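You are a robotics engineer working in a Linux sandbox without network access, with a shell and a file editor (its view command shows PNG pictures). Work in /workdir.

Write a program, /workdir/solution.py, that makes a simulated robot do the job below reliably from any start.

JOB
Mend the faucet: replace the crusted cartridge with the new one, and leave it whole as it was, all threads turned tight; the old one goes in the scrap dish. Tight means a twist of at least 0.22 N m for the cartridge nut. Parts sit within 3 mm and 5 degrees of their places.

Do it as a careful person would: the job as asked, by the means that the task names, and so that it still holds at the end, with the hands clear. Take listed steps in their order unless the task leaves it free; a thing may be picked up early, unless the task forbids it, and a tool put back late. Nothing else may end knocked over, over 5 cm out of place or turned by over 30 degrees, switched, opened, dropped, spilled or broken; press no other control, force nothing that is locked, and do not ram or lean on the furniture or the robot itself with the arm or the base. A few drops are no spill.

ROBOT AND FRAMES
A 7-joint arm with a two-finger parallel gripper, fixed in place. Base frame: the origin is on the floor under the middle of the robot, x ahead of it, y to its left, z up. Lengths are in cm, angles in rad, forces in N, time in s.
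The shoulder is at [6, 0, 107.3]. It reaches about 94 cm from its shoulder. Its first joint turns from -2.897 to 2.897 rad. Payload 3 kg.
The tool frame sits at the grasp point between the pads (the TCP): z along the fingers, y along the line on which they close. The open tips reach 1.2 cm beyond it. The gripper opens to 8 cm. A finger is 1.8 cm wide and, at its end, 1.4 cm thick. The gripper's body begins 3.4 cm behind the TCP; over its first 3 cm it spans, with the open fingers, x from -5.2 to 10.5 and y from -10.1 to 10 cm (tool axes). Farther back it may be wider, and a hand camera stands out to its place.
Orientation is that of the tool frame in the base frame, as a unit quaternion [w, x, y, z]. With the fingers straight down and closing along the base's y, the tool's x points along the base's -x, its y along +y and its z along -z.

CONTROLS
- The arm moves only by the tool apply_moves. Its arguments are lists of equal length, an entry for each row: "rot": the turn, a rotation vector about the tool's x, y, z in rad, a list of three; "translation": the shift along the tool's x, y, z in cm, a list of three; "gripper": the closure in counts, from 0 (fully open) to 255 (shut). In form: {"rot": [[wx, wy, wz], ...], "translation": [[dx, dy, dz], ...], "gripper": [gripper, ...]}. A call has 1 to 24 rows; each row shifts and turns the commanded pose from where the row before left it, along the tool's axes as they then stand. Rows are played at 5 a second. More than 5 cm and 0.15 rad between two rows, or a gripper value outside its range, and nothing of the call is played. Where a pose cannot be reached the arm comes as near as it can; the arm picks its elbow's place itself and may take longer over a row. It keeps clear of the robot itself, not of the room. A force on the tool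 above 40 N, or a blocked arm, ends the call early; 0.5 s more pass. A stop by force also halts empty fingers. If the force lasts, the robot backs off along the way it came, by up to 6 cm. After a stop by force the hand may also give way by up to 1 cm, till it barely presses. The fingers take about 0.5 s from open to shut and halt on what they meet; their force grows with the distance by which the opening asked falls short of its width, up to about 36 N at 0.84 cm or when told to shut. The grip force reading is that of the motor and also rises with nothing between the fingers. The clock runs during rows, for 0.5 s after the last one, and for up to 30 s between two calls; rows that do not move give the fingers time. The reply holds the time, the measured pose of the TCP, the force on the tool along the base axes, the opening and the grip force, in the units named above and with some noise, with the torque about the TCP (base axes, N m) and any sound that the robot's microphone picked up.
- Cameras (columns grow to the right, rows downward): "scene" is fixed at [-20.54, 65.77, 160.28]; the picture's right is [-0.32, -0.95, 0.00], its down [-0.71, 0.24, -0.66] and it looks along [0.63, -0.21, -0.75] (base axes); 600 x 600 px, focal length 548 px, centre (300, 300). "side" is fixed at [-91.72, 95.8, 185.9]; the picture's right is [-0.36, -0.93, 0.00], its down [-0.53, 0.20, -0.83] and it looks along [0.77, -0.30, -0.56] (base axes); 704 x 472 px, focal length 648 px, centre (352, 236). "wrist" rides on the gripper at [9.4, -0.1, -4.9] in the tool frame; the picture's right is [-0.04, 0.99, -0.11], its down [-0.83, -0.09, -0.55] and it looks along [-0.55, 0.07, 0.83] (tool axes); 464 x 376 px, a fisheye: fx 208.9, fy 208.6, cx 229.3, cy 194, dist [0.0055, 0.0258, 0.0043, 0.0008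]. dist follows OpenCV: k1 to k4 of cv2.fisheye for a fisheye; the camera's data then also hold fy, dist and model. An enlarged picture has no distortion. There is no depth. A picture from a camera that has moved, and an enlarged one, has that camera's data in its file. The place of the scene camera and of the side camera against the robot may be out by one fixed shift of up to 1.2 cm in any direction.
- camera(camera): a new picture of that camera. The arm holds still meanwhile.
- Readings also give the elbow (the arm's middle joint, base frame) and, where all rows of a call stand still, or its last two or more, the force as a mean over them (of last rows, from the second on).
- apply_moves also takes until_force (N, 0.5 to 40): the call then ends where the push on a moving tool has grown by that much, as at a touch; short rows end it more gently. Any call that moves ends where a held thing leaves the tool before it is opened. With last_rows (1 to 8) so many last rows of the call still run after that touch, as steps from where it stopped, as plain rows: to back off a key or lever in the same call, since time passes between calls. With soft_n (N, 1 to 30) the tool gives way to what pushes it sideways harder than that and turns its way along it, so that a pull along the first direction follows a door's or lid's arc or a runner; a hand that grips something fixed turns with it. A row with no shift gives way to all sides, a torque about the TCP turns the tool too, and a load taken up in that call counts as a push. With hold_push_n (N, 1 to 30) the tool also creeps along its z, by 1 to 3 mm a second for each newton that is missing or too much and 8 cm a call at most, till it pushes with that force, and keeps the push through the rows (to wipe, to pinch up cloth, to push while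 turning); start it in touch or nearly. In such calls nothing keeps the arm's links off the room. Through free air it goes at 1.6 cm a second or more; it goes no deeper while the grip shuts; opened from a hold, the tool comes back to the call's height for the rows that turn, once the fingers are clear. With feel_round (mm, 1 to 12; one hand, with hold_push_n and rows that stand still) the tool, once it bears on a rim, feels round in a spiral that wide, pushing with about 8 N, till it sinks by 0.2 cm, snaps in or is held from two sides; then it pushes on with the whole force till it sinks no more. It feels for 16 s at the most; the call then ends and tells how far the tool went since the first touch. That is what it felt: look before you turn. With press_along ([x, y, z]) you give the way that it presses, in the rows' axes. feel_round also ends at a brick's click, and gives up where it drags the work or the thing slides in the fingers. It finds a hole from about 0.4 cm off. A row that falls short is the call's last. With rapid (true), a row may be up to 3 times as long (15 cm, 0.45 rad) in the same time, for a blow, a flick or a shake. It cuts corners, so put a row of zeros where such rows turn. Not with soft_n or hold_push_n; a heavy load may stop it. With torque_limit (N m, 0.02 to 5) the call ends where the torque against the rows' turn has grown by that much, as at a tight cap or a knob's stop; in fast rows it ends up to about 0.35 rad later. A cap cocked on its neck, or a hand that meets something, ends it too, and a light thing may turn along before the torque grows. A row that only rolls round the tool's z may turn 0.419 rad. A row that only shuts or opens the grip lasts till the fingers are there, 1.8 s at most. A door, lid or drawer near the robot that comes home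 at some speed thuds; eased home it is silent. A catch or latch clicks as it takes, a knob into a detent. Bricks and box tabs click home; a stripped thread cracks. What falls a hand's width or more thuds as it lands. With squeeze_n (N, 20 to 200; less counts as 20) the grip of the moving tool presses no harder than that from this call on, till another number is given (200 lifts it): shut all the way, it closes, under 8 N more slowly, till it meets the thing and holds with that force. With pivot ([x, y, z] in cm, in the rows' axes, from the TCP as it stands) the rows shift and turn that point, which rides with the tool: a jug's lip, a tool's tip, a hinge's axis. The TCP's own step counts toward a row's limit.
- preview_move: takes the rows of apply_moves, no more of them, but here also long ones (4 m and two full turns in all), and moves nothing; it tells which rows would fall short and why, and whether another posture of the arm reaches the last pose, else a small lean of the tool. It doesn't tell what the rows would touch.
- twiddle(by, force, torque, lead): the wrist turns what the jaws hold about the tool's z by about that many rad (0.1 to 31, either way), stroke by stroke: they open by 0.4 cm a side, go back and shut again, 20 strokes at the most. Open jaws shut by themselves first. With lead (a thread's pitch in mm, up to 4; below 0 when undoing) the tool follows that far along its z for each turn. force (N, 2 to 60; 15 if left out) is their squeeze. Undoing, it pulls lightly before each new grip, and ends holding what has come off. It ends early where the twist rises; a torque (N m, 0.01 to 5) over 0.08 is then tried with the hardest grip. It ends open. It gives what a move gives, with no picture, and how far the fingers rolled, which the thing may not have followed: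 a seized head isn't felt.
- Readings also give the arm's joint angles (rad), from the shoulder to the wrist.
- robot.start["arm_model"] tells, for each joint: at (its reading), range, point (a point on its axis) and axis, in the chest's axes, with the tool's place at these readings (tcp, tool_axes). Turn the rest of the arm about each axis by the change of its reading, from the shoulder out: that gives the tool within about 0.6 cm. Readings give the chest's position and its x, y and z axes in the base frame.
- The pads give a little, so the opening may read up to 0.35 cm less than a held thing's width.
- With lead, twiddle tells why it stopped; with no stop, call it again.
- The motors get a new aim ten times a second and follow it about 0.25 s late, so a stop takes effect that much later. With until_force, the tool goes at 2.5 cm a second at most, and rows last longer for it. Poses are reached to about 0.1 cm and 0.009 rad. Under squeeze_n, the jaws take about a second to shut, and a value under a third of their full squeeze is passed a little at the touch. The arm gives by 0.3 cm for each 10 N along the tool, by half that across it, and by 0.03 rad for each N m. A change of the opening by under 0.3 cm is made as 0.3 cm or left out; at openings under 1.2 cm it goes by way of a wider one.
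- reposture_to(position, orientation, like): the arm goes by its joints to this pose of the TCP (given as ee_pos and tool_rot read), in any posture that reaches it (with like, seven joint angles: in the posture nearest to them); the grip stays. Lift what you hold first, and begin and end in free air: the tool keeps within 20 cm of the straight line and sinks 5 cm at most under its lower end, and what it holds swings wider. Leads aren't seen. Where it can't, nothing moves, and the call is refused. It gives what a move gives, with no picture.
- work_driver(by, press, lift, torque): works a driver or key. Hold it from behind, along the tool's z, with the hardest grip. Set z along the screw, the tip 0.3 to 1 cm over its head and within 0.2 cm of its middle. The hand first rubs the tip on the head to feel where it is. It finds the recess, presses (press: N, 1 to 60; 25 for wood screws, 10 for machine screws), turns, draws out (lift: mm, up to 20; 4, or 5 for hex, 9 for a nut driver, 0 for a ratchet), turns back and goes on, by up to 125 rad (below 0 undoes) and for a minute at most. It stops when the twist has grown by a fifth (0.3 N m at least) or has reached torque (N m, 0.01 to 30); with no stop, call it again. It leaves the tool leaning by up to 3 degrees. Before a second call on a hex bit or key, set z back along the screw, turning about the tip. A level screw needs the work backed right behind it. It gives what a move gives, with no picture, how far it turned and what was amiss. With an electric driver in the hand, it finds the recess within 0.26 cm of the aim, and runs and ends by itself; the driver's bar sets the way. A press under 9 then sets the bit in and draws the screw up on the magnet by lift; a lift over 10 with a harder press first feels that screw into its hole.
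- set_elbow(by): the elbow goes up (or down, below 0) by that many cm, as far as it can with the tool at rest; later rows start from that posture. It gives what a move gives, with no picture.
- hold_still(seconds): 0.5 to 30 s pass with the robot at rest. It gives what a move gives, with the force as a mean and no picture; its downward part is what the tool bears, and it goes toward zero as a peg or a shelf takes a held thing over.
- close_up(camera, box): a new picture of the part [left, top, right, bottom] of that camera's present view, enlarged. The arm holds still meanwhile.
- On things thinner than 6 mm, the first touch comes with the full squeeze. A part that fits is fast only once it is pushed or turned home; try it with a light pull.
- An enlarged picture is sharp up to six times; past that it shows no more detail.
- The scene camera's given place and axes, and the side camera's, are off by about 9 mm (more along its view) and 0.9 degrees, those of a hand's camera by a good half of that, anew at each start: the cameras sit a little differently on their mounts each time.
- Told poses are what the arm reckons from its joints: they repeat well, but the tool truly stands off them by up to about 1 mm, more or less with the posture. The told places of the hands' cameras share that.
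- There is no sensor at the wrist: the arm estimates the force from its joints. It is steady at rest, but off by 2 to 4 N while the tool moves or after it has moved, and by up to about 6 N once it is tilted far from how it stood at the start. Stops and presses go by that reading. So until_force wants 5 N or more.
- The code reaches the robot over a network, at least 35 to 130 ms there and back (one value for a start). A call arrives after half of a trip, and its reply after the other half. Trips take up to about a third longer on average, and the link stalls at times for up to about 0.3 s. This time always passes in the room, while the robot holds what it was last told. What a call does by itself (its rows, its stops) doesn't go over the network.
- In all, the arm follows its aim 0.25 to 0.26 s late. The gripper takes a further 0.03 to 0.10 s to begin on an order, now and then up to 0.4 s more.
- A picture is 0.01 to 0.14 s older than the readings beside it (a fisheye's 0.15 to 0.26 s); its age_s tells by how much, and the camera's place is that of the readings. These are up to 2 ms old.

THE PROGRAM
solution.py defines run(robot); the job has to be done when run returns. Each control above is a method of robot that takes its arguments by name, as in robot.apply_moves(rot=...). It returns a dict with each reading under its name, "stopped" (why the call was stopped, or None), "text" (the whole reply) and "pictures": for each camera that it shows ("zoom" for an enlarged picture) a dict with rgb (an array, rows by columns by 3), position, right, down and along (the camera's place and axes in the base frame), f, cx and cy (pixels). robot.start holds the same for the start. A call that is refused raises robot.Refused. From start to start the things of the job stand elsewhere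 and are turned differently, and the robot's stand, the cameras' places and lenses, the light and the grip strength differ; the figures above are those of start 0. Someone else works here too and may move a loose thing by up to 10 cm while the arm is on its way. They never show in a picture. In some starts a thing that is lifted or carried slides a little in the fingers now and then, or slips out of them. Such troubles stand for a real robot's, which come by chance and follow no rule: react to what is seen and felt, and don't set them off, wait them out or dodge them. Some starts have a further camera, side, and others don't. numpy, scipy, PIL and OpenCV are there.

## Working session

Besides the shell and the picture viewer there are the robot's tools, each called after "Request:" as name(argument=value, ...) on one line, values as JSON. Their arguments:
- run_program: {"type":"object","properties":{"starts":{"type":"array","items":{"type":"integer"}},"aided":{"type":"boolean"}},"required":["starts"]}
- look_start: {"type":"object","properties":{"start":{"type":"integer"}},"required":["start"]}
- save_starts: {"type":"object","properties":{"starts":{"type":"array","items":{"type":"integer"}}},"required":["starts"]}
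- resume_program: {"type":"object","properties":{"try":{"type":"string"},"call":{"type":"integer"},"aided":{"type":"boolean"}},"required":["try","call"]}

Start 0 reads:
time_s: 0.0
ee_pos: [37.87, 6.25, 113.41]
tool_rot: [0.0, 0.0, 1.0, 0.0]
force: [0.1, 0.0, 0.0]
moment: [0.01, 0.02, 0.01]
finger_gap: 8.0
grasp_force: 0.1
joint angles: [0.23, -0.752, -0.03, 2.583, -0.021, 1.311, 0.215]
elbow: [-9.09, -3.8, 136.0]
chest position: [0.01, 0.0, 107.28]
chest axes: [[1.0, -0.0004, 0.0], [0.0004, 1.0, 0.0], [0.0, 0.0, 1.0]]
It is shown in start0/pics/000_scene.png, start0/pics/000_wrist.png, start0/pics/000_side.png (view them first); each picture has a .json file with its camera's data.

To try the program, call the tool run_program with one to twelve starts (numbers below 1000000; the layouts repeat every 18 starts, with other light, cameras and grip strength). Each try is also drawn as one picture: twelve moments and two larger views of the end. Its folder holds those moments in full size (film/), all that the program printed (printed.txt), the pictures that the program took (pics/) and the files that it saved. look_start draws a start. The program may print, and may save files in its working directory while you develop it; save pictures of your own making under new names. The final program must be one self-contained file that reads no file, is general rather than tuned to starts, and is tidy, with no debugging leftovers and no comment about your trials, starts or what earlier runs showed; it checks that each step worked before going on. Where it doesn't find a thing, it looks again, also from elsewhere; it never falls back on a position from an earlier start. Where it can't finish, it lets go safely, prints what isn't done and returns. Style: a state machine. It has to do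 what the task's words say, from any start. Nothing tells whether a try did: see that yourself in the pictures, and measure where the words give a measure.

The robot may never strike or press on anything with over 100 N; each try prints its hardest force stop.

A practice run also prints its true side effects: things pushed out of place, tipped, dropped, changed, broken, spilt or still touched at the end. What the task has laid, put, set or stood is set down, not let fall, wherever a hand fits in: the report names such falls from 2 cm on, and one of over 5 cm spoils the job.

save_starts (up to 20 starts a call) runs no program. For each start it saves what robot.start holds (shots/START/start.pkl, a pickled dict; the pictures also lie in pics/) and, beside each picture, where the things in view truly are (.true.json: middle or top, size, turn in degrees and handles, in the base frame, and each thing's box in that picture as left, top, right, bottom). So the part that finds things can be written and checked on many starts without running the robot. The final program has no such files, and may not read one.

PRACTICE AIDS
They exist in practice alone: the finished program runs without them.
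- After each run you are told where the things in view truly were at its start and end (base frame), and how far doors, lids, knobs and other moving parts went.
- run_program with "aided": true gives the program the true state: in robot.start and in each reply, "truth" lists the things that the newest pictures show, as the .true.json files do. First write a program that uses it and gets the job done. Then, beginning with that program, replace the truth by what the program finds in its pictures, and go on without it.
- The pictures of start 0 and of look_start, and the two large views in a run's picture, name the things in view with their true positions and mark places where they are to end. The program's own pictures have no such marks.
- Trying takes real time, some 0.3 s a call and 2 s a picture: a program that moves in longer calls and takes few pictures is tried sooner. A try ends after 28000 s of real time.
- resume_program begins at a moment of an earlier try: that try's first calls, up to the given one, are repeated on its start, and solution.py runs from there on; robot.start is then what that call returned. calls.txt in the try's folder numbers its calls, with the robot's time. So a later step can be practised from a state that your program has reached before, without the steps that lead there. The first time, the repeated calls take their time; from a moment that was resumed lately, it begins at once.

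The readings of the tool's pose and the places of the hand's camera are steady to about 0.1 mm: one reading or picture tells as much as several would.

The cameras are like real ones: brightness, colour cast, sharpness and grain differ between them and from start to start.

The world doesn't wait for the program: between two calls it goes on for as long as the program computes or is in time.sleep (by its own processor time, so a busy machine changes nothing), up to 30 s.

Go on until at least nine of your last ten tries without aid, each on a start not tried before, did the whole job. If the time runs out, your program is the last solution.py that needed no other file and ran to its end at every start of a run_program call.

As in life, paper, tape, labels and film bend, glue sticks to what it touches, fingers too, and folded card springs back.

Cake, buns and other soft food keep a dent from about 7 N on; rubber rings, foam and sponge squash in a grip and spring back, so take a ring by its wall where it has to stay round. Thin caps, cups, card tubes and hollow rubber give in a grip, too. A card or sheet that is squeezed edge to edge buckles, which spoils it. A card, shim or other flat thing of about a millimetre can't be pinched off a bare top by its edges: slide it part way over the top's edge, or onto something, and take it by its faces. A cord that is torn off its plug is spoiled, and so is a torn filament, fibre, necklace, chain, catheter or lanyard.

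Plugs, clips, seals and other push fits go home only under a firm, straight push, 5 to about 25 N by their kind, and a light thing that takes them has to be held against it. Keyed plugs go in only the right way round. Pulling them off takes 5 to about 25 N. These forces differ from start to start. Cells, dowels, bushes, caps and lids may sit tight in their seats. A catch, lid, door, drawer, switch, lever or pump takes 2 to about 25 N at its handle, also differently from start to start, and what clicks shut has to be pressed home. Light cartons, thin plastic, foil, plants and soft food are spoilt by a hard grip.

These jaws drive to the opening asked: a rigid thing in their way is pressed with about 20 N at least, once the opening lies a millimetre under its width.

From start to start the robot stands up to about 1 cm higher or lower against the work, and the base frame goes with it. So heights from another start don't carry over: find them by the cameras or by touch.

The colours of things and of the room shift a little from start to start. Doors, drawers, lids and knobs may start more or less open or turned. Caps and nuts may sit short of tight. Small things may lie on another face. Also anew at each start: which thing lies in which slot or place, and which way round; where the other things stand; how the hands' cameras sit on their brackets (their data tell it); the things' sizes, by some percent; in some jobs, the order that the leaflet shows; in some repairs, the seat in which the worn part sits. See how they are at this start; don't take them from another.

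```bash
cd /workdir; ls -laR . | head -50; cat start0/pics/*.json; nproc; free -g; python3 -V
```

```text
.:
total 16
drwxr-xr-x  4 agent agent 4096 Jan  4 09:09 .
drwxr-xr-x 22 root  root  4096 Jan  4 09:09 ..
drwxr-xr-x  2 agent agent 4096 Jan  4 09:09 pics
drwxr-xr-x  3 agent agent 4096 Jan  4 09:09 start0

./pics:
total 8
drwxr-xr-x 2 agent agent 4096 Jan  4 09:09 .
drwxr-xr-x 4 agent agent 4096 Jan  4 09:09 ..

./start0:
total 12
drwxr-xr-x 3 agent agent 4096 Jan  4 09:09 .
drwxr-xr-x 4 agent agent 4096 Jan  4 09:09 ..
drwxr-xr-x 2 agent agent 4096 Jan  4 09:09 pics

./start0/pics:
total 1232
drwxr-xr-x 2 agent agent   4096 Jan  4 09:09 .
drwxr-xr-x 3 agent agent   4096 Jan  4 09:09 ..
-rw-r--r-- 1 agent agent    194 Jan  1  1970 000_scene.json
-rw-r--r-- 1 agent agent 474656 Jan  1  1970 000_scene.png
-rw-r--r-- 1 agent agent    195 Jan  1  1970 000_side.json
-rw-r--r-- 1 agent agent 522436 Jan  1  1970 000_side.png
-rw-r--r-- 1 agent agent    270 Jan  1  1970 000_wrist.json
-rw-r--r-- 1 agent agent 241533 Jan  1  1970 000_wrist.png
{"position": [-20.54, 65.77, 160.28], "right": [-0.316, -0.9487, 0.0], "down": [-0.712, 0.2372, -0.6609], "along": [0.627, -0.2089, -0.7505], "f": 547.5, "cx": 300.0, "cy": 300.0, "age_s": 0.02}{"position": [-91.72, 95.8, 185.9], "right": [-0.3583, -0.9336, 0.0], "down": [-0.527, 0.2023, -0.8254], "along": [0.7706, -0.2958, -0.5645], "f": 648.4, "cx": 352.0, "cy": 236.0, "age_s": 0.031}{"position": [28.34, 6.27, 118.35], "right": [0.0381, 0.9938, 0.1041], "down": [0.8328, -0.0891, 0.5463], "along": [0.5523, 0.0659, -0.8311], "f": 208.9, "cx": 229.3, "cy": 194.0, "fy": 208.6, "dist": [0.0055, 0.0258, 0.0043, 0.0008], "model": "fisheye", "age_s": 0.183}2
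               total        used        free      shared  buff/cache   available
Mem:               3           0           3           0           0           3
Swap:              0           0           0
Python 3.13.15
```

View /workdir/start0/pics/000_scene.png

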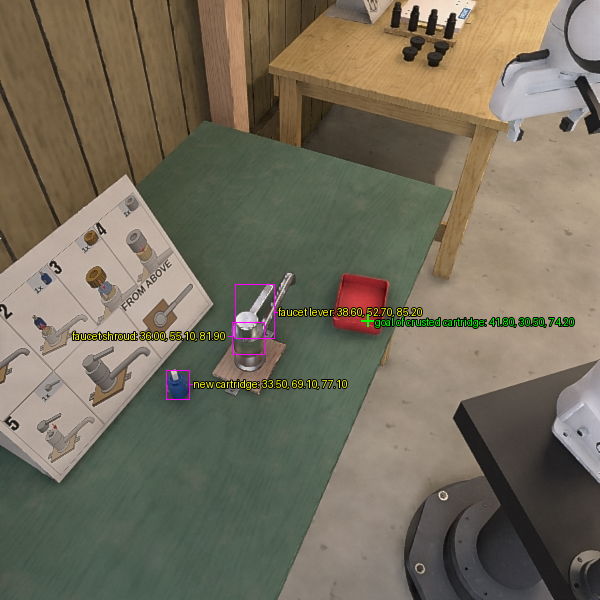

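View /workdir/start0/pics/000_wrist.png

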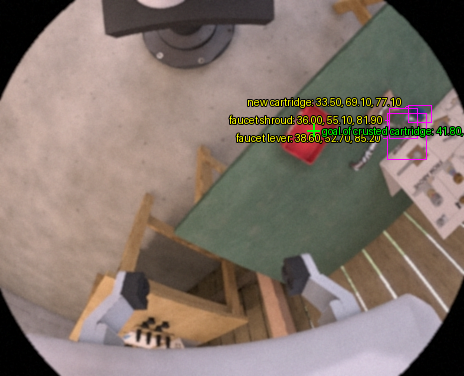

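View /workdir/start0/pics/000_side.png

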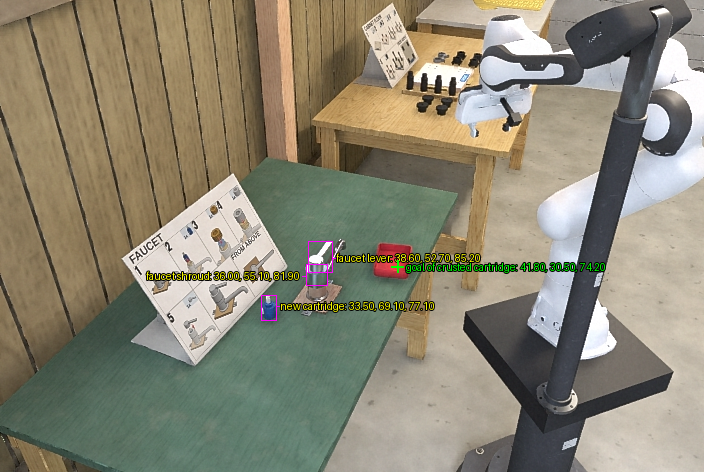

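Request:
save_starts(starts=[0,1,2,3,4,5,6,7,8,9,10,11,12,13,14,15,16,17])

```text
shots/0: start.pkl, pics/000_scene.true.json, pics/000_wrist.true.json, pics/000_side.true.json
shots/1: start.pkl, pics/000_scene.true.json, pics/000_wrist.true.json, pics/000_side.true.json
shots/2: start.pkl, pics/000_scene.true.json, pics/000_wrist.true.json, pics/000_side.true.json
shots/3: start.pkl, pics/000_scene.true.json, pics/000_wrist.true.json, pics/000_side.true.json
shots/4: start.pkl, pics/000_scene.true.json, pics/000_wrist.true.json, pics/000_side.true.json
shots/5: start.pkl, pics/000_scene.true.json, pics/000_wrist.true.json, pics/000_side.true.json
shots/6: start.pkl, pics/000_scene.true.json, pics/000_wrist.true.json, pics/000_side.true.json
shots/7: start.pkl, pics/000_scene.true.json, pics/000_wrist.true.json, pics/000_side.true.json
shots/8: start.pkl, pics/000_scene.true.json, pics/000_wrist.true.json, pics/000_side.true.json
shots/9: start.pkl, pics/000_scene.true.json, pics/000_wrist.true.json, pics/000_side.true.json
shots/10: start.pkl, pics/000_scene.true.json, pics/000_wrist.true.json, pics/000_side.true.json
shots/11: start.pkl, pics/000_scene.true.json, pics/000_wrist.true.json, pics/000_side.true.json
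shots/12: start.pkl, pics/000_scene.true.json, pics/000_wrist.true.json, pics/000_side.true.json
shots/13: start.pkl, pics/000_scene.true.json, pics/000_wrist.true.json, pics/000_side.true.json
shots/14: start.pkl, pics/000_scene.true.json, pics/000_wrist.true.json, pics/000_side.true.json
shots/15: start.pkl, pics/000_scene.true.json, pics/000_wrist.true.json, pics/000_side.true.json
shots/16: start.pkl, pics/000_scene.true.json, pics/000_wrist.true.json, pics/000_side.true.json
shots/17: start.pkl, pics/000_scene.true.json, pics/000_wrist.true.json, pics/000_side.true.json
```

```bash
cd /workdir; ls -R shots | head -40; cat shots/0/pics/*.true.json; python3 -c "
import pickle
d=pickle.load(open('shots/0/start.pkl','rb'))
for k,v in d.items():
    if k!='pictures': print(k,v)
for k,v in d['pictures'].items(): print(k,{a:b for a,b in v.items() if a!='rgb'})
"; pip list 2>/dev/null
```

```text
shots:
0
1
10
11
12
13
14
15
16
17
2
3
4
5
6
7
8
9

shots/0:
pics
start.pkl

shots/0/pics:
000_scene.json
000_scene.png
000_scene.true.json
000_side.json
000_side.png
000_side.true.json
000_wrist.json
000_wrist.png
000_wrist.true.json

shots/1:
pics
start.pkl

shots/1/pics:
{"time_s": 0.0, "things": [{"name": "new cartridge", "centre": [33.5, 69.1, 77.1], "size": [3.3, 3.6, 6.5], "yaw": -175.0, "tilt": 0, "foot_top_z": [73.8, 80.3], "box": [166, 370, 189, 399]}, {"name": "faucet shroud", "centre": [36.0, 55.1, 81.9], "size": [5.5, 5.5, 3.4], "yaw": -43.0, "tilt": 0, "foot_top_z": [80.2, 83.6], "box": [232, 322, 264, 354]}, {"name": "faucet lever", "centre": [38.6, 52.7, 85.2], "size": [11.1, 4.0, 2.7], "yaw": -43.0, "tilt": 0, "foot_top_z": [83.8, 86.5], "box": [235, 284, 274, 338]}, {"name": "faucet scrap", "top": [41.8, 30.5, 74.2], "size": [11.2, 8.3], "yaw": -30.0}]}{"time_s":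 0.0, "things": [{"name": "new cartridge", "centre": [33.5, 69.1, 77.1], "size": [3.3, 3.6, 6.5], "yaw": -175.0, "tilt": 0, "foot_top_z": [73.8, 80.3], "box": [261, 295, 276, 320]}, {"name": "faucet shroud", "centre": [36.0, 55.1, 81.9], "size": [5.5, 5.5, 3.4], "yaw": -43.0, "tilt": 0, "foot_top_z": [80.2, 83.6], "box": [306, 264, 327, 285]}, {"name": "faucet lever", "centre": [38.6, 52.7, 85.2], "size": [11.1, 4.0, 2.7], "yaw": -43.0, "tilt": 0, "foot_top_z": [83.8, 86.5], "box": [308, 241, 332, 272]}, {"name": "faucet scrap", "top": [41.8, 30.5, 74.2], "size": [11.2, 8.3], "yaw": -30.0}]}{"time_s": 0.0, "things": [{"name": "new cartridge", "centre": [33.5, 69.1, 77.1], "size": [3.3, 3.6, 6.5], "yaw": -175.0, "tilt": 0, "foot_top_z": [73.8, 80.3], "box": [408, 105, 431, 122]}, {"name": "faucet shroud", "centre": [36.0, 55.1, 81.9], "size": [5.5, 5.5, 3.4], "yaw": -43.0, "tilt": 0, "foot_top_z": [80.2, 83.6], "box": [389, 108, 417, 138]}, {"name": "faucet lever", "centre": [38.6, 52.7, 85.2], "size": [11.1, 4.0, 2.7], "yaw": -43.0, "tilt": 0, "foot_top_z": [83.8, 86.5], "box": [387, 113, 426, 159]}, {"name": "faucet scrap", "top": [41.8, 30.5, 74.2], "size": [11.2, 8.3], "yaw": -30.0}]}stopped None
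text time_s: 0.0
ee_pos: [37.87, 6.25, 113.41]
tool_rot: [0.0, 0.0, 1.0, 0.0]
force: [0.1, 0.0, 0.0]
moment: [0.01, 0.02, 0.01]
finger_gap: 8.0
grasp_force: 0.1
joint angles: [0.23, -0.752, -0.03, 2.583, -0.021, 1.311, 0.215]
elbow: [-9.09, -3.8, 136.0]
chest position: [0.01, 0.0, 107.28]
chest axes: [[1.0, -0.0004, 0.0], [0.0004, 1.0, 0.0], [0.0, 0.0, 1.0]]
time_s 0.0
ee_pos [37.87, 6.25, 113.41]
tool_rot [0.0, 0.0, 1.0, 0.0]
force [0.1, 0.0, 0.0]
moment [0.01, 0.02, 0.01]
finger_gap 8.0
grasp_force 0.1
joint angles [0.23, -0.752, -0.03, 2.583, -0.021, 1.311, 0.215]
elbow [-9.09, -3.8, 136.0]
chest position [0.01, 0.0, 107.28]
chest axes [[1.0, -0.0004, 0.0], [0.0004, 1.0, 0.0], [0.0, 0.0, 1.0]]
arm_model {'at': [0.23056, -0.75241, -0.02897, 2.58274, -0.02059, 1.31057, 0.2145], 'range': [[-2.86234, 2.86234], [-1.72788, 1.72788], [-2.86234, 2.86234], [0.10472, 3.03687], [-2.86234, 2.86234], [-0.57596, 3.12414], [-3.64774, 2.07694]], 'point': [[6.0, 0.0, 0.0], [6.0, 0.0, 0.0], [-15.03, -4.93, 23.07], [-9.11, -3.79, 28.7], [29.26, 4.4, 26.82], [29.26, 4.4, 26.82], [37.86, 6.27, 16.12]], 'axis': [[0.0, 0.0, 1.0], [-0.2284, 0.9736, 0.0], [-0.6654, -0.1561, 0.73], [-0.2077, 0.978, 0.0198], [0.9443, 0.2058, -0.2567], [-0.2129, 0.9771, 0.0], [0.0006, 0.0001, -1.0]], 'slides': [False, False, False, False, False, False, False], 'tcp': [37.87, 6.27, 6.12], 'tool_axes': [[-1.0, 0.0, -0.0006], [0.0, 1.0, 0.0001], [0.0006, 0.0001, -1.0]]}
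scene {'position': array([-20.54,  65.77, 160.28]), 'right': array([-0.316 , -0.9487,  0.    ]), 'down': array([-0.712 ,  0.2372, -0.6609]), 'along': array([ 0.627 , -0.2089, -0.7505]), 'f': 547.5, 'cx': 300.0, 'cy': 300.0, 'age_s': 0.02}
wrist {'position': array([ 28.34,   6.27, 118.35]), 'right': array([0.0381, 0.9938, 0.1041]), 'down': array([ 0.8328, -0.0891,  0.5463]), 'along': array([ 0.5523,  0.0659, -0.8311]), 'f': 208.9, 'cx': 229.3, 'cy': 194.0, 'fy': 208.6, 'dist': array([0.0055, 0.0258, 0.0043, 0.0008]), 'model': 'fisheye', 'age_s': 0.183}
side {'position': array([-91.72,  95.8 , 185.9 ]), 'right': array([-0.3583, -0.9336,  0.    ]), 'down': array([-0.527 ,  0.2023, -0.8254]), 'along': array([ 0.7706, -0.2958, -0.5645]), 'f': 648.4, 'cx': 352.0, 'cy': 236.0, 'age_s': 0.031}
```

```bash
cd /workdir; mkdir -p dev; python3 -c "
import pickle,json,numpy as np
from PIL import Image
ims=[]
for s in range(18):
    d=pickle.load(open(f'shots/{s}/start.pkl','rb'))
    print(s,d['ee_pos'],d['tool_rot'],d['joint angles'],d['chest position'],list(d['pictures']))
    for c in d['pictures']:
        p=d['pictures'][c]; print('   ',c,p['position'],p['along'],p['f'],p['rgb'].shape)
    t=json.load(open(f'shots/{s}/pics/000_scene.true.json'))
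    for th in t['things']: print('     ',{k:v for k,v in th.items() if k!='box'})
    ims.append(np.array(Image.fromarray(d['pictures']['scene']['rgb']).resize((600,600))))
for k in range(3):
    Image.fromarray(np.vstack([np.hstack(ims[6*k+3*r:6*k+3*r+3]) for r in range(2)])).save(f'dev/m{k}.png')
"
```

```text
0 [37.87, 6.25, 113.41] [0.0, 0.0, 1.0, 0.0] [0.23, -0.752, -0.03, 2.583, -0.021, 1.311, 0.215] [0.01, 0.0, 107.28] ['scene', 'wrist', 'side']
    scene [-20.54  65.77 160.28] [ 0.627  -0.2089 -0.7505] 547.5 (600, 600, 3)
    wrist [ 28.34   6.27 118.35] [ 0.5523  0.0659 -0.8311] 208.9 (376, 464, 3)
    side [-91.72  95.8  185.9 ] [ 0.7706 -0.2958 -0.5645] 648.4 (472, 704, 3)
      {'name': 'new cartridge', 'centre': [33.5, 69.1, 77.1], 'size': [3.3, 3.6, 6.5], 'yaw': -175.0, 'tilt': 0, 'foot_top_z': [73.8, 80.3]}
      {'name': 'faucet shroud', 'centre': [36.0, 55.1, 81.9], 'size': [5.5, 5.5, 3.4], 'yaw': -43.0, 'tilt': 0, 'foot_top_z': [80.2, 83.6]}
      {'name': 'faucet lever', 'centre': [38.6, 52.7, 85.2], 'size': [11.1, 4.0, 2.7], 'yaw': -43.0, 'tilt': 0, 'foot_top_z': [83.8, 86.5]}
      {'name': 'faucet scrap', 'top': [41.8, 30.5, 74.2], 'size': [11.2, 8.3], 'yaw': -30.0}
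1 [47.92, 7.74, 106.89] [0.001, 0.0, 1.0, 0.0] [0.171, -0.363, 0.012, 2.463, 0.003, 1.042, 0.18] [0.01, 0.0, 107.31] ['scene', 'wrist', 'side']
    scene [ 22.89  65.99 142.38] [ 0.3142 -0.7204 -0.6183] 621.7 (600, 600, 3)
    wrist [ 39.45   8.4  111.19] [ 0.5738  0.0141 -0.8188] 214.3 (376, 464, 3)
    side [ -4.47 -39.1  142.27] [ 0.511   0.5489 -0.6615] 648.4 (472, 704, 3)
      {'name': 'new cartridge', 'centre': [45.3, 21.9, 77.1], 'size': [3.5, 3.7, 6.7], 'yaw': -180.0, 'tilt': 0, 'foot_top_z': [73.7, 80.4]}
      {'name': 'faucet shroud', 'centre': [57.5, 9.1, 82.0], 'size': [5.6, 5.6, 3.5], 'yaw': -97.0, 'tilt': 0, 'foot_top_z': [80.3, 83.8]}
      {'name': 'faucet lever', 'centre': [57.0, 5.5, 85.4], 'size': [11.4, 4.1, 2.8], 'yaw': -97.0, 'tilt': 0, 'foot_top_z': [84.0, 86.8]}
      {'name': 'faucet scrap', 'top': [45.3, -12.7, 74.1], 'size': [11.3, 8.4], 'yaw': -76.0}
      {'name': 'scrap dish', 'centre': [45.3, -12.7, 75.1], 'size': [12.7, 9.7, 2.8], 'yaw': -76.0, 'tilt': 0, 'foot_top_z': [73.7, 76.5]}
      {'name': 'leaflet', 'centre': [80.6, 8.5, 86.8], 'size': [41.5, 19.0, 26.2], 'yaw': -100.0, 'tilt': 0, 'foot_top_z': [73.7, 99.9]}
2 [36.54, 13.78, 106.16] [0.0, 0.001, 1.0, 0.0] [0.405, -0.67, 0.019, 2.719, 0.012, 1.093, 0.415] [0.01, -0.0, 107.29] ['scene', 'wrist', 'side']
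    scene [-14.1   56.15 162.56] [ 0.5398 -0.104  -0.8353] 570.7 (600, 600, 3)
    wrist [ 27.56  13.35 110.45] [ 0.6101 -0.0286 -0.7918] 200.7 (376, 464, 3)
    side [-60.74  64.9  220.62] [ 0.6002 -0.1107 -0.7921] 648.4 (472, 704, 3)
      {'name': 'new cartridge', 'centre': [17.5, 71.1, 77.7], 'size': [3.3, 3.6, 6.5], 'yaw': 33.0, 'tilt': 0, 'foot_top_z': [74.4, 80.9]}
      {'name': 'faucet shroud', 'centre': [48.3, 56.5, 82.5], 'size': [5.4, 5.4, 3.4], 'yaw': -47.0, 'tilt': 0, 'foot_top_z': [80.7, 84.2]}
      {'name': 'faucet lever', 'centre': [50.7, 53.9, 85.7], 'size': [11.1, 4.0, 2.7], 'yaw': -47.0, 'tilt': 0, 'foot_top_z': [84.4, 87.1]}
      {'name': 'faucet scrap', 'top': [71.0, 30.5, 74.8], 'size': [11.2, 8.0], 'yaw': -8.0}
3 [46.5, 26.68, 107.78] [0.0, 0.0, 1.0, 0.0] [0.581, -0.19, 0.0, 2.267, 0.0, 1.065, 0.583] [0.02, -0.01, 107.29] ['scene', 'wrist', 'side']
    scene [-11.26  87.   155.95] [ 0.5561 -0.2704 -0.7859] 618.6 (600, 600, 3)
    wrist [ 37.71  27.12 112.4 ] [ 0.5789  0.0542 -0.8136] 197.8 (376, 464, 3)
    side [-75.87 120.83 186.67] [ 0.7091 -0.3617 -0.6053] 648.4 (472, 704, 3)
      {'name': 'new cartridge', 'centre': [18.2, 78.4, 77.6], 'size': [3.3, 3.6, 6.4], 'yaw': -160.0, 'tilt': 0, 'foot_top_z': [74.4, 80.8]}
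      {'name': 'faucet shroud', 'centre': [30.4, 71.5, 82.4], 'size': [5.4, 5.4, 3.4], 'yaw': -41.0, 'tilt': 0, 'foot_top_z': [80.7, 84.1]}
      {'name': 'faucet lever', 'centre': [33.0, 69.2, 85.6], 'size': [11.0, 4.0, 2.7], 'yaw': -41.0, 'tilt': 0, 'foot_top_z': [84.3, 86.9]}
      {'name': 'faucet scrap', 'top': [46.6, 47.6, 74.8], 'size': [11.0, 8.2], 'yaw': -25.0}
      {'name': 'scrap dish', 'centre': [46.6, 47.6, 75.8], 'size': [12.3, 9.6, 2.8], 'yaw': -25.0, 'tilt': 0, 'foot_top_z': [74.4, 77.2]}
4 [37.18, 28.14, 111.17] [0.0, 0.0, 1.0, 0.0] [0.716, -0.421, 0.016, 2.398, 0.007, 1.162, 0.728] [0.01, 0.02, 107.3] ['scene', 'wrist', 'side']
    scene [-42.45  31.97 142.02] [ 0.8045  0.0762 -0.589 ] 597.5 (600, 600, 3)
    wrist [ 27.97  28.08 115.71] [ 0.6258 -0.0551 -0.778 ] 211.4 (376, 464, 3)
    side [ 54.53 -17.64 134.19] [-0.3192  0.7067 -0.6314] 648.4 (472, 704, 3)
      {'name': 'new cartridge', 'centre': [9.5, 64.8, 76.5], 'size': [3.3, 3.6, 6.4], 'yaw': 90.0, 'tilt': 0, 'foot_top_z': [73.3, 79.8]}
      {'name': 'faucet shroud', 'centre': [20.8, 52.5, 81.3], 'size': [5.4, 5.4, 3.4], 'yaw': -36.0, 'tilt': 0, 'foot_top_z': [79.6, 83.0]}
      {'name': 'faucet lever', 'centre': [23.6, 50.5, 84.5], 'size': [11.0, 4.0, 2.7], 'yaw': -36.0, 'tilt': 0, 'foot_top_z': [83.2, 85.9]}
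      {'name': 'faucet scrap', 'top': [33.2, 29.5, 73.7], 'size': [11.0, 8.0], 'yaw': -47.0}
      {'name': 'scrap dish', 'centre': [33.2, 29.5, 74.7], 'size': [12.3, 9.3, 2.8], 'yaw': -47.0, 'tilt': 0, 'foot_top_z': [73.3, 76.1]}
5 [7.12, 50.73, 104.74] [-0.001, 0.001, 1.0, 0.0] [1.255, -0.098, 0.288, 2.241, 0.035, 0.995, 1.524] [-0.02, -0.01, 107.3] ['scene', 'wrist', 'side']
    scene [-30.87  82.43 139.09] [ 0.7389 -0.302  -0.6024] 751.1 (600, 600, 3)
    wrist [ -1.76  50.58 109.24] [ 0.4908  0.0093 -0.8712] 219.3 (376, 464, 3)
    side [ 66.95 -34.4  158.37] [-0.2585  0.7528 -0.6054] 648.4 (472, 704, 3)
      {'name': 'new cartridge', 'centre': [14.8, 79.1, 77.9], 'size': [3.4, 3.7, 6.7], 'yaw': -84.0, 'tilt': 0, 'foot_top_z': [74.5, 81.2]}
      {'name': 'faucet shroud', 'centre': [37.1, 64.0, 82.8], 'size': [5.6, 5.6, 3.5], 'yaw': -51.0, 'tilt': 0, 'foot_top_z': [81.0, 84.5]}
      {'name': 'faucet lever', 'centre': [39.4, 61.2, 86.1], 'size': [11.4, 4.1, 2.7], 'yaw': -51.0, 'tilt': 0, 'foot_top_z': [84.8, 87.5]}
      {'name': 'faucet scrap', 'top': [50.2, 39.8, 74.9], 'size': [10.9, 8.5], 'yaw': 0.0}
6 [17.12, 51.68, 108.73] [0.0, -0.002, 1.0, -0.002] [1.353, -0.066, 0.007, 2.105, -0.002, 1.107, 1.356] [0.01, 0.02, 107.29] ['scene', 'wrist', 'side']
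    scene [ 49.91  -8.   144.05] [-0.2782  0.6782 -0.6802] 680.5 (600, 600, 3)
    wrist [  7.82  51.45 113.31] [ 0.5692  0.0107 -0.8222] 206.4 (376, 464, 3)
    side [-35.7   44.58 144.12] [ 0.7569  0.026  -0.653 ] 648.4 (472, 704, 3)
      {'name': 'new cartridge', 'centre': [14.6, 71.7, 77.5], 'size': [3.4, 3.7, 6.6], 'yaw': 7.0, 'tilt': 0, 'foot_top_z': [74.2, 80.8]}
      {'name': 'faucet shroud', 'centre': [26.6, 61.0, 82.4], 'size': [5.5, 5.5, 3.5], 'yaw': -37.0, 'tilt': 0, 'foot_top_z': [80.6, 84.1]}
      {'name': 'faucet lever', 'centre': [29.4, 58.8, 85.7], 'size': [11.2, 4.1, 2.7], 'yaw': -37.0, 'tilt': 0, 'foot_top_z': [84.3, 87.0]}
      {'name': 'faucet scrap', 'top': [39.8, 35.2, 74.6], 'size': [11.4, 8.6], 'yaw': -49.0}
      {'name': 'leaflet', 'centre': [41.5, 77.3, 87.3], 'size': [41.3, 19.0, 26.1], 'yaw': -39.0, 'tilt': 0, 'foot_top_z': [74.2, 100.4]}
      {'name': 'scrap dish', 'centre': [39.8, 35.2, 75.7], 'size': [12.7, 10.0, 3.0], 'yaw': -49.0, 'tilt': 0, 'foot_top_z': [74.2, 77.2]}
7 [-2.03, 38.93, 113.46] [0.0, 0.0, 1.0, 0.0] [1.148, -0.592, 0.524, 2.398, 0.297, 1.283, 1.51] [0.01, 0.01, 107.29] ['scene', 'wrist', 'side']
    scene [-34.59  78.13 148.56] [ 0.675  -0.3375 -0.6561] 605.6 (600, 600, 3)
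    wrist [-11.23  38.81 118.26] [ 0.5911  0.0272 -0.8062] 210.1 (376, 464, 3)
    side [  9.73 -22.56 148.61] [ 0.2128  0.7418 -0.636 ] 648.4 (472, 704, 3)
      {'name': 'new cartridge', 'centre': [10.5, 51.1, 76.6], 'size': [3.3, 3.6, 6.4], 'yaw': 115.0, 'tilt': 0, 'foot_top_z': [73.4, 79.8]}
      {'name': 'faucet shroud', 'centre': [26.0, 54.0, 81.4], 'size': [5.4, 5.4, 3.4], 'yaw': -49.0, 'tilt': 0, 'foot_top_z': [79.7, 83.1]}
      {'name': 'faucet lever', 'centre': [28.3, 51.4, 84.6], 'size': [11.0, 4.0, 2.6], 'yaw': -49.0, 'tilt': 0, 'foot_top_z': [83.3, 85.9]}
      {'name': 'faucet scrap', 'top': [45.2, 33.5, 73.8], 'size': [11.0, 8.5], 'yaw': -93.0}
8 [0.77, 44.86, 103.46] [-0.001, -0.001, 1.0, 0.0] [0.869, -0.346, 0.787, 2.431, 0.293, 0.981, 1.457] [0.01, 0.0, 107.3] ['scene', 'wrist', 'side']
    scene [123.65  16.26 166.66] [-0.6856  0.3061 -0.6605] 824.2 (600, 600, 3)
    wrist [ -7.76  44.66 107.86] [ 0.6034  0.0217 -0.7971] 227.5 (376, 464, 3)
    side [171.13 -76.12 192.62] [-0.6321  0.5968 -0.4943] 648.4 (472, 704, 3)
      {'name': 'new cartridge', 'centre': [5.2, 69.3, 76.4], 'size': [3.3, 3.6, 6.4], 'yaw': 158.0, 'tilt': 0, 'foot_top_z': [73.2, 79.6]}
      {'name': 'faucet shroud', 'centre': [37.3, 60.7, 81.1], 'size': [5.4, 5.4, 3.4], 'yaw': -2.0, 'tilt': 0, 'foot_top_z': [79.4, 82.8]}
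      {'name': 'faucet lever', 'centre': [40.8, 60.6, 84.4], 'size': [10.9, 4.0, 2.6], 'yaw': -2.0, 'tilt': 0, 'foot_top_z': [83.0, 85.7]}
      {'name': 'faucet scrap', 'top': [63.6, 49.1, 73.6], 'size': [11.2, 8.1], 'yaw': 4.0}
9 [46.3, 11.2, 103.39] [0.0, 0.0, 1.0, 0.0] [0.269, -0.346, 0.003, 2.539, 0.002, 0.948, 0.271] [0.01, 0.01, 107.3] ['scene', 'wrist', 'side']
    scene [-64.97  70.01 153.34] [ 0.8481 -0.1235 -0.5152] 739.2 (600, 600, 3)
    wrist [ 37.13  11.6  108.08] [ 0.5066 -0.0431 -0.8611] 223.3 (376, 464, 3)
    side [ 76.9   -0.44 150.47] [-0.4175  0.5883 -0.6925] 594.3 (472, 704, 3)
      {'name': 'new cartridge', 'centre': [24.9, 79.1, 77.5], 'size': [3.5, 3.8, 6.7], 'yaw': -1.0, 'tilt': 0, 'foot_top_z': [74.1, 80.9]}
      {'name': 'faucet shroud', 'centre': [34.7, 62.3, 82.5], 'size': [5.6, 5.6, 3.6], 'yaw': -41.0, 'tilt': 0, 'foot_top_z': [80.7, 84.2]}
      {'name': 'faucet lever', 'centre': [37.4, 59.9, 85.8], 'size': [11.5, 4.1, 2.8], 'yaw': -41.0, 'tilt': 0, 'foot_top_z': [84.5, 87.2]}
      {'name': 'faucet scrap', 'top': [63.8, 50.0, 74.5], 'size': [11.0, 8.5], 'yaw': -72.0}
10 [7.18, 53.5, 110.54] [0.0, 0.0, 1.0, 0.0] [1.4, -0.063, 0.145, 2.053, 0.01, 1.152, 1.541] [-0.01, 0.01, 107.3] ['scene', 'wrist', 'side']
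    scene [ 38.77 -32.93 136.32] [-0.0406  0.8044 -0.5927] 665.6 (600, 600, 3)
    wrist [ -1.52  53.87 115.12] [ 0.6118  0.0094 -0.7909] 219.8 (376, 464, 3)
    side [ 37.51 -69.2  209.76] [ 0.002   0.6589 -0.7523] 648.4 (472, 704, 3)
      {'name': 'new cartridge', 'centre': [34.4, 43.1, 76.3], 'size': [3.3, 3.6, 6.4], 'yaw': -30.0, 'tilt': 0, 'foot_top_z': [73.1, 79.5]}
      {'name': 'faucet shroud', 'centre': [38.5, 50.8, 81.0], 'size': [5.4, 5.4, 3.4], 'yaw': -49.0, 'tilt': 0, 'foot_top_z': [79.3, 82.7]}
      {'name': 'faucet lever', 'centre': [40.7, 48.2, 84.2], 'size': [10.9, 3.9, 2.6], 'yaw': -49.0, 'tilt': 0, 'foot_top_z': [82.9, 85.6]}
      {'name': 'faucet scrap', 'top': [55.0, 17.7, 73.5], 'size': [11.1, 8.2], 'yaw': -30.0}
11 [37.97, 39.65, 107.04] [0.0, 0.0, 1.0, 0.0] [0.881, -0.112, 0.01, 2.201, 0.002, 1.052, 0.892] [-0.01, 0.01, 107.31] ['scene', 'wrist', 'side']
    scene [ 43.01 -12.92 166.04] [ 0.2164  0.4626 -0.8598] 533.7 (600, 600, 3)
    wrist [ 28.96  39.58 111.7 ] [ 0.5565  0.0211 -0.8306] 192.3 (376, 464, 3)
    side [ 10.77  73.95 163.82] [ 0.4497 -0.3029 -0.8402] 474.6 (472, 704, 3)
      {'name': 'new cartridge', 'centre': [44.5, 75.4, 78.0], 'size': [3.2, 3.5, 6.3], 'yaw': 2.0, 'tilt': 0, 'foot_top_z': [74.9, 81.2]}
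      {'name': 'faucet shroud', 'centre': [61.6, 36.8, 82.7], 'size': [5.3, 5.3, 3.3], 'yaw': -76.0, 'tilt': 0, 'foot_top_z': [81.0, 84.4]}
      {'name': 'faucet lever', 'centre': [62.4, 33.4, 85.9], 'size': [10.8, 3.9, 2.6], 'yaw': -76.0, 'tilt': 0, 'foot_top_z': [84.6, 87.2]}
      {'name': 'faucet scrap', 'top': [57.8, 6.1, 75.3], 'size': [11.4, 8.5], 'yaw': -57.0}
12 [13.76, 36.04, 110.14] [0.0, 0.0, 1.0, 0.0] [1.337, -0.583, 0.019, 2.555, 0.012, 1.169, 1.349] [0.0, 0.02, 107.31] ['scene', 'wrist', 'side']
    scene [-29.37  78.6  143.84] [ 0.6873 -0.3491 -0.637 ] 587.1 (600, 600, 3)
    wrist [  4.6   36.34 114.59] [ 0.6132  0.0267 -0.7894] 201.9 (376, 464, 3)
    side [ 19.28 -29.29 140.35] [ 0.0637  0.8355 -0.5458] 642.0 (472, 704, 3)
      {'name': 'new cartridge', 'centre': [9.1, 58.3, 78.1], 'size': [3.4, 3.6, 6.5], 'yaw': 6.0, 'tilt': 0, 'foot_top_z': [74.8, 81.3]}
      {'name': 'faucet shroud', 'centre': [34.1, 54.3, 82.9], 'size': [5.5, 5.5, 3.4], 'yaw': -45.0, 'tilt': 0, 'foot_top_z': [81.2, 84.6]}
      {'name': 'faucet lever', 'centre': [36.6, 51.8, 86.2], 'size': [11.1, 4.0, 2.7], 'yaw': -45.0, 'tilt': 0, 'foot_top_z': [84.8, 87.5]}
      {'name': 'faucet scrap', 'top': [57.3, 32.4, 75.2], 'size': [10.8, 8.0], 'yaw': -59.0}
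13 [48.41, 26.69, 106.16] [0.0, 0.001, 1.0, 0.0] [0.562, -0.127, 0.002, 2.243, 0.0, 1.026, 0.564] [-0.01, -0.01, 107.31] ['scene', 'wrist', 'side']
    scene [-36.05  48.66 141.1 ] [ 0.7576 -0.0752 -0.6484] 653.3 (600, 600, 3)
    wrist [ 39.57  27.02 110.57] [ 0.5431 -0.0175 -0.8395] 219.0 (376, 464, 3)
    side [-92.9   11.03 187.02] [ 0.7338  0.2542 -0.63  ] 648.4 (472, 704, 3)
      {'name': 'new cartridge', 'centre': [4.2, 51.7, 77.0], 'size': [3.4, 3.6, 6.5], 'yaw': 100.0, 'tilt': 0, 'foot_top_z': [73.8, 80.3]}
      {'name': 'faucet shroud', 'centre': [16.6, 59.7, 81.9], 'size': [5.5, 5.5, 3.5], 'yaw': -32.0, 'tilt': 0, 'foot_top_z': [80.1, 83.6]}
      {'name': 'faucet lever', 'centre': [19.6, 57.8, 85.2], 'size': [11.1, 4.0, 2.7], 'yaw': -32.0, 'tilt': 0, 'foot_top_z': [83.8, 86.5]}
      {'name': 'faucet scrap', 'top': [26.9, 39.5, 74.2], 'size': [11.5, 8.0], 'yaw': -46.0}
      {'name': 'scrap dish', 'centre': [26.9, 39.5, 75.2], 'size': [12.9, 9.3, 2.9], 'yaw': -46.0, 'tilt': 0, 'foot_top_z': [73.8, 76.6]}
14 [37.46, 10.67, 108.25] [0.0, 0.0, 1.0, 0.0] [0.557, -0.716, -0.206, 2.681, -0.147, 1.169, 0.457] [-0.0, 0.0, 107.28] ['scene', 'wrist', 'side']
    scene [ 42.26 -15.53 161.76] [ 0.1581  0.5342 -0.8305] 561.8 (600, 600, 3)
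    wrist [ 28.46  10.64 112.96] [ 0.6282 -0.     -0.778 ] 202.4 (376, 464, 3)
    side [-43.61 106.07 202.36] [ 0.5863 -0.4389 -0.6809] 648.4 (472, 704, 3)
      {'name': 'new cartridge', 'centre': [59.1, 72.5, 77.4], 'size': [3.4, 3.7, 6.6], 'yaw': -70.0, 'tilt': 0, 'foot_top_z': [74.1, 80.7]}
      {'name': 'faucet shroud', 'centre': [58.1, 33.6, 82.2], 'size': [5.5, 5.5, 3.5], 'yaw': -82.0, 'tilt': 0, 'foot_top_z': [80.5, 84.0]}
      {'name': 'faucet lever', 'centre': [58.6, 30.0, 85.6], 'size': [11.3, 4.1, 2.7], 'yaw': -82.0, 'tilt': 0, 'foot_top_z': [84.2, 86.9]}
      {'name': 'faucet scrap', 'top': [57.1, 7.2, 74.4], 'size': [11.0, 8.4], 'yaw': -106.0}
      {'name': 'scrap dish', 'centre': [57.1, 7.2, 75.5], 'size': [12.3, 9.8, 2.9], 'yaw': -106.0, 'tilt': 0, 'foot_top_z': [74.1, 77.0]}
15 [33.68, 16.93, 112.31] [0.0, 0.0, 1.0, 0.0] [0.496, -0.75, 0.044, 2.609, 0.031, 1.283, 0.518] [0.0, -0.02, 107.29] ['scene', 'wrist', 'side']
    scene [ 73.21   9.48 154.93] [-0.3831  0.4899 -0.7831] 614.0 (600, 600, 3)
    wrist [ 24.56  16.79 117.17] [ 0.5102  0.0009 -0.8601] 210.9 (376, 464, 3)
    side [112.74 -33.6  202.53] [-0.4707  0.5191 -0.7134] 648.4 (472, 704, 3)
      {'name': 'new cartridge', 'centre': [13.6, 77.6, 76.4], 'size': [3.3, 3.5, 6.3], 'yaw': -156.0, 'tilt': 0, 'foot_top_z': [73.2, 79.6]}
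      {'name': 'faucet shroud', 'centre': [26.0, 63.5, 81.1], 'size': [5.3, 5.3, 3.3], 'yaw': -30.0, 'tilt': 0, 'foot_top_z': [79.4, 82.7]}
      {'name': 'faucet lever', 'centre': [29.0, 61.8, 84.3], 'size': [10.8, 3.9, 2.6], 'yaw': -30.0, 'tilt': 0, 'foot_top_z': [83.0, 85.6]}
      {'name': 'faucet scrap', 'top': [56.7, 38.5, 73.6], 'size': [11.1, 8.3], 'yaw': -66.0}
16 [15.67, 53.19, 110.05] [0.0, 0.0, 1.0, 0.0] [1.375, -0.042, 0.016, 2.042, 0.0, 1.141, 1.391] [0.03, -0.01, 107.3] ['scene', 'wrist', 'side']
    scene [ 20.51 -27.97 140.6 ] [ 0.2187  0.7724 -0.5963] 625.3 (600, 600, 3)
    wrist [  7.06  52.87 114.81] [ 0.5954  0.0306 -0.8028] 207.6 (376, 464, 3)
    side [-18.84  85.14 140.55] [ 0.6424 -0.455  -0.6166] 643.9 (472, 704, 3)
      {'name': 'new cartridge', 'centre': [31.4, 75.4, 76.9], 'size': [3.5, 3.8, 6.8], 'yaw': -117.0, 'tilt': 0, 'foot_top_z': [73.5, 80.3]}
      {'name': 'faucet shroud', 'centre': [34.6, 46.2, 81.9], 'size': [5.7, 5.7, 3.6], 'yaw': -48.0, 'tilt': 0, 'foot_top_z': [80.1, 83.7]}
      {'name': 'faucet lever', 'centre': [37.1, 43.5, 85.4], 'size': [11.6, 4.2, 2.8], 'yaw': -48.0, 'tilt': 0, 'foot_top_z': [84.0, 86.8]}
      {'name': 'faucet scrap', 'top': [62.2, 20.0, 73.9], 'size': [10.7, 8.2], 'yaw': -68.0}
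17 [31.28, 43.63, 104.13] [0.0, 0.0, 1.0, 0.0] [1.011, -0.094, 0.035, 2.262, 0.003, 0.976, 1.042] [0.0, -0.01, 107.33] ['scene', 'wrist', 'side']
    scene [-35.04  48.24 141.87] [ 0.74   -0.1487 -0.656 ] 613.1 (600, 600, 3)
    wrist [ 22.25  44.23 108.9 ] [ 0.4931 -0.0557 -0.8682] 226.6 (376, 464, 3)
    side [ 60.7   -8.45 146.24] [-0.4097  0.5478 -0.7294] 550.7 (472, 704, 3)
      {'name': 'new cartridge', 'centre': [10.7, 56.3, 76.7], 'size': [3.3, 3.6, 6.5], 'yaw': 69.0, 'tilt': 0, 'foot_top_z': [73.4, 80.0]}
      {'name': 'faucet shroud', 'centre': [26.0, 54.0, 81.5], 'size': [5.5, 5.5, 3.4], 'yaw': -44.0, 'tilt': 0, 'foot_top_z': [79.8, 83.2]}
      {'name': 'faucet lever', 'centre': [28.5, 51.6, 84.8], 'size': [11.1, 4.0, 2.7], 'yaw': -44.0, 'tilt': 0, 'foot_top_z': [83.4, 86.1]}
      {'name': 'faucet scrap', 'top': [39.0, 24.3, 73.8], 'size': [10.8, 7.9], 'yaw': -69.0}
      {'name': 'leaflet', 'centre': [43.3, 67.2, 86.2], 'size': [40.5, 18.6, 25.6], 'yaw': -31.0, 'tilt': 0, 'foot_top_z': [73.4, 99.0]}
      {'name': 'scrap dish', 'centre': [39.0, 24.3, 74.9], 'size': [12.1, 9.2, 2.9], 'yaw': -69.0, 'tilt': 0, 'foot_top_z': [73.4, 76.3]}
```

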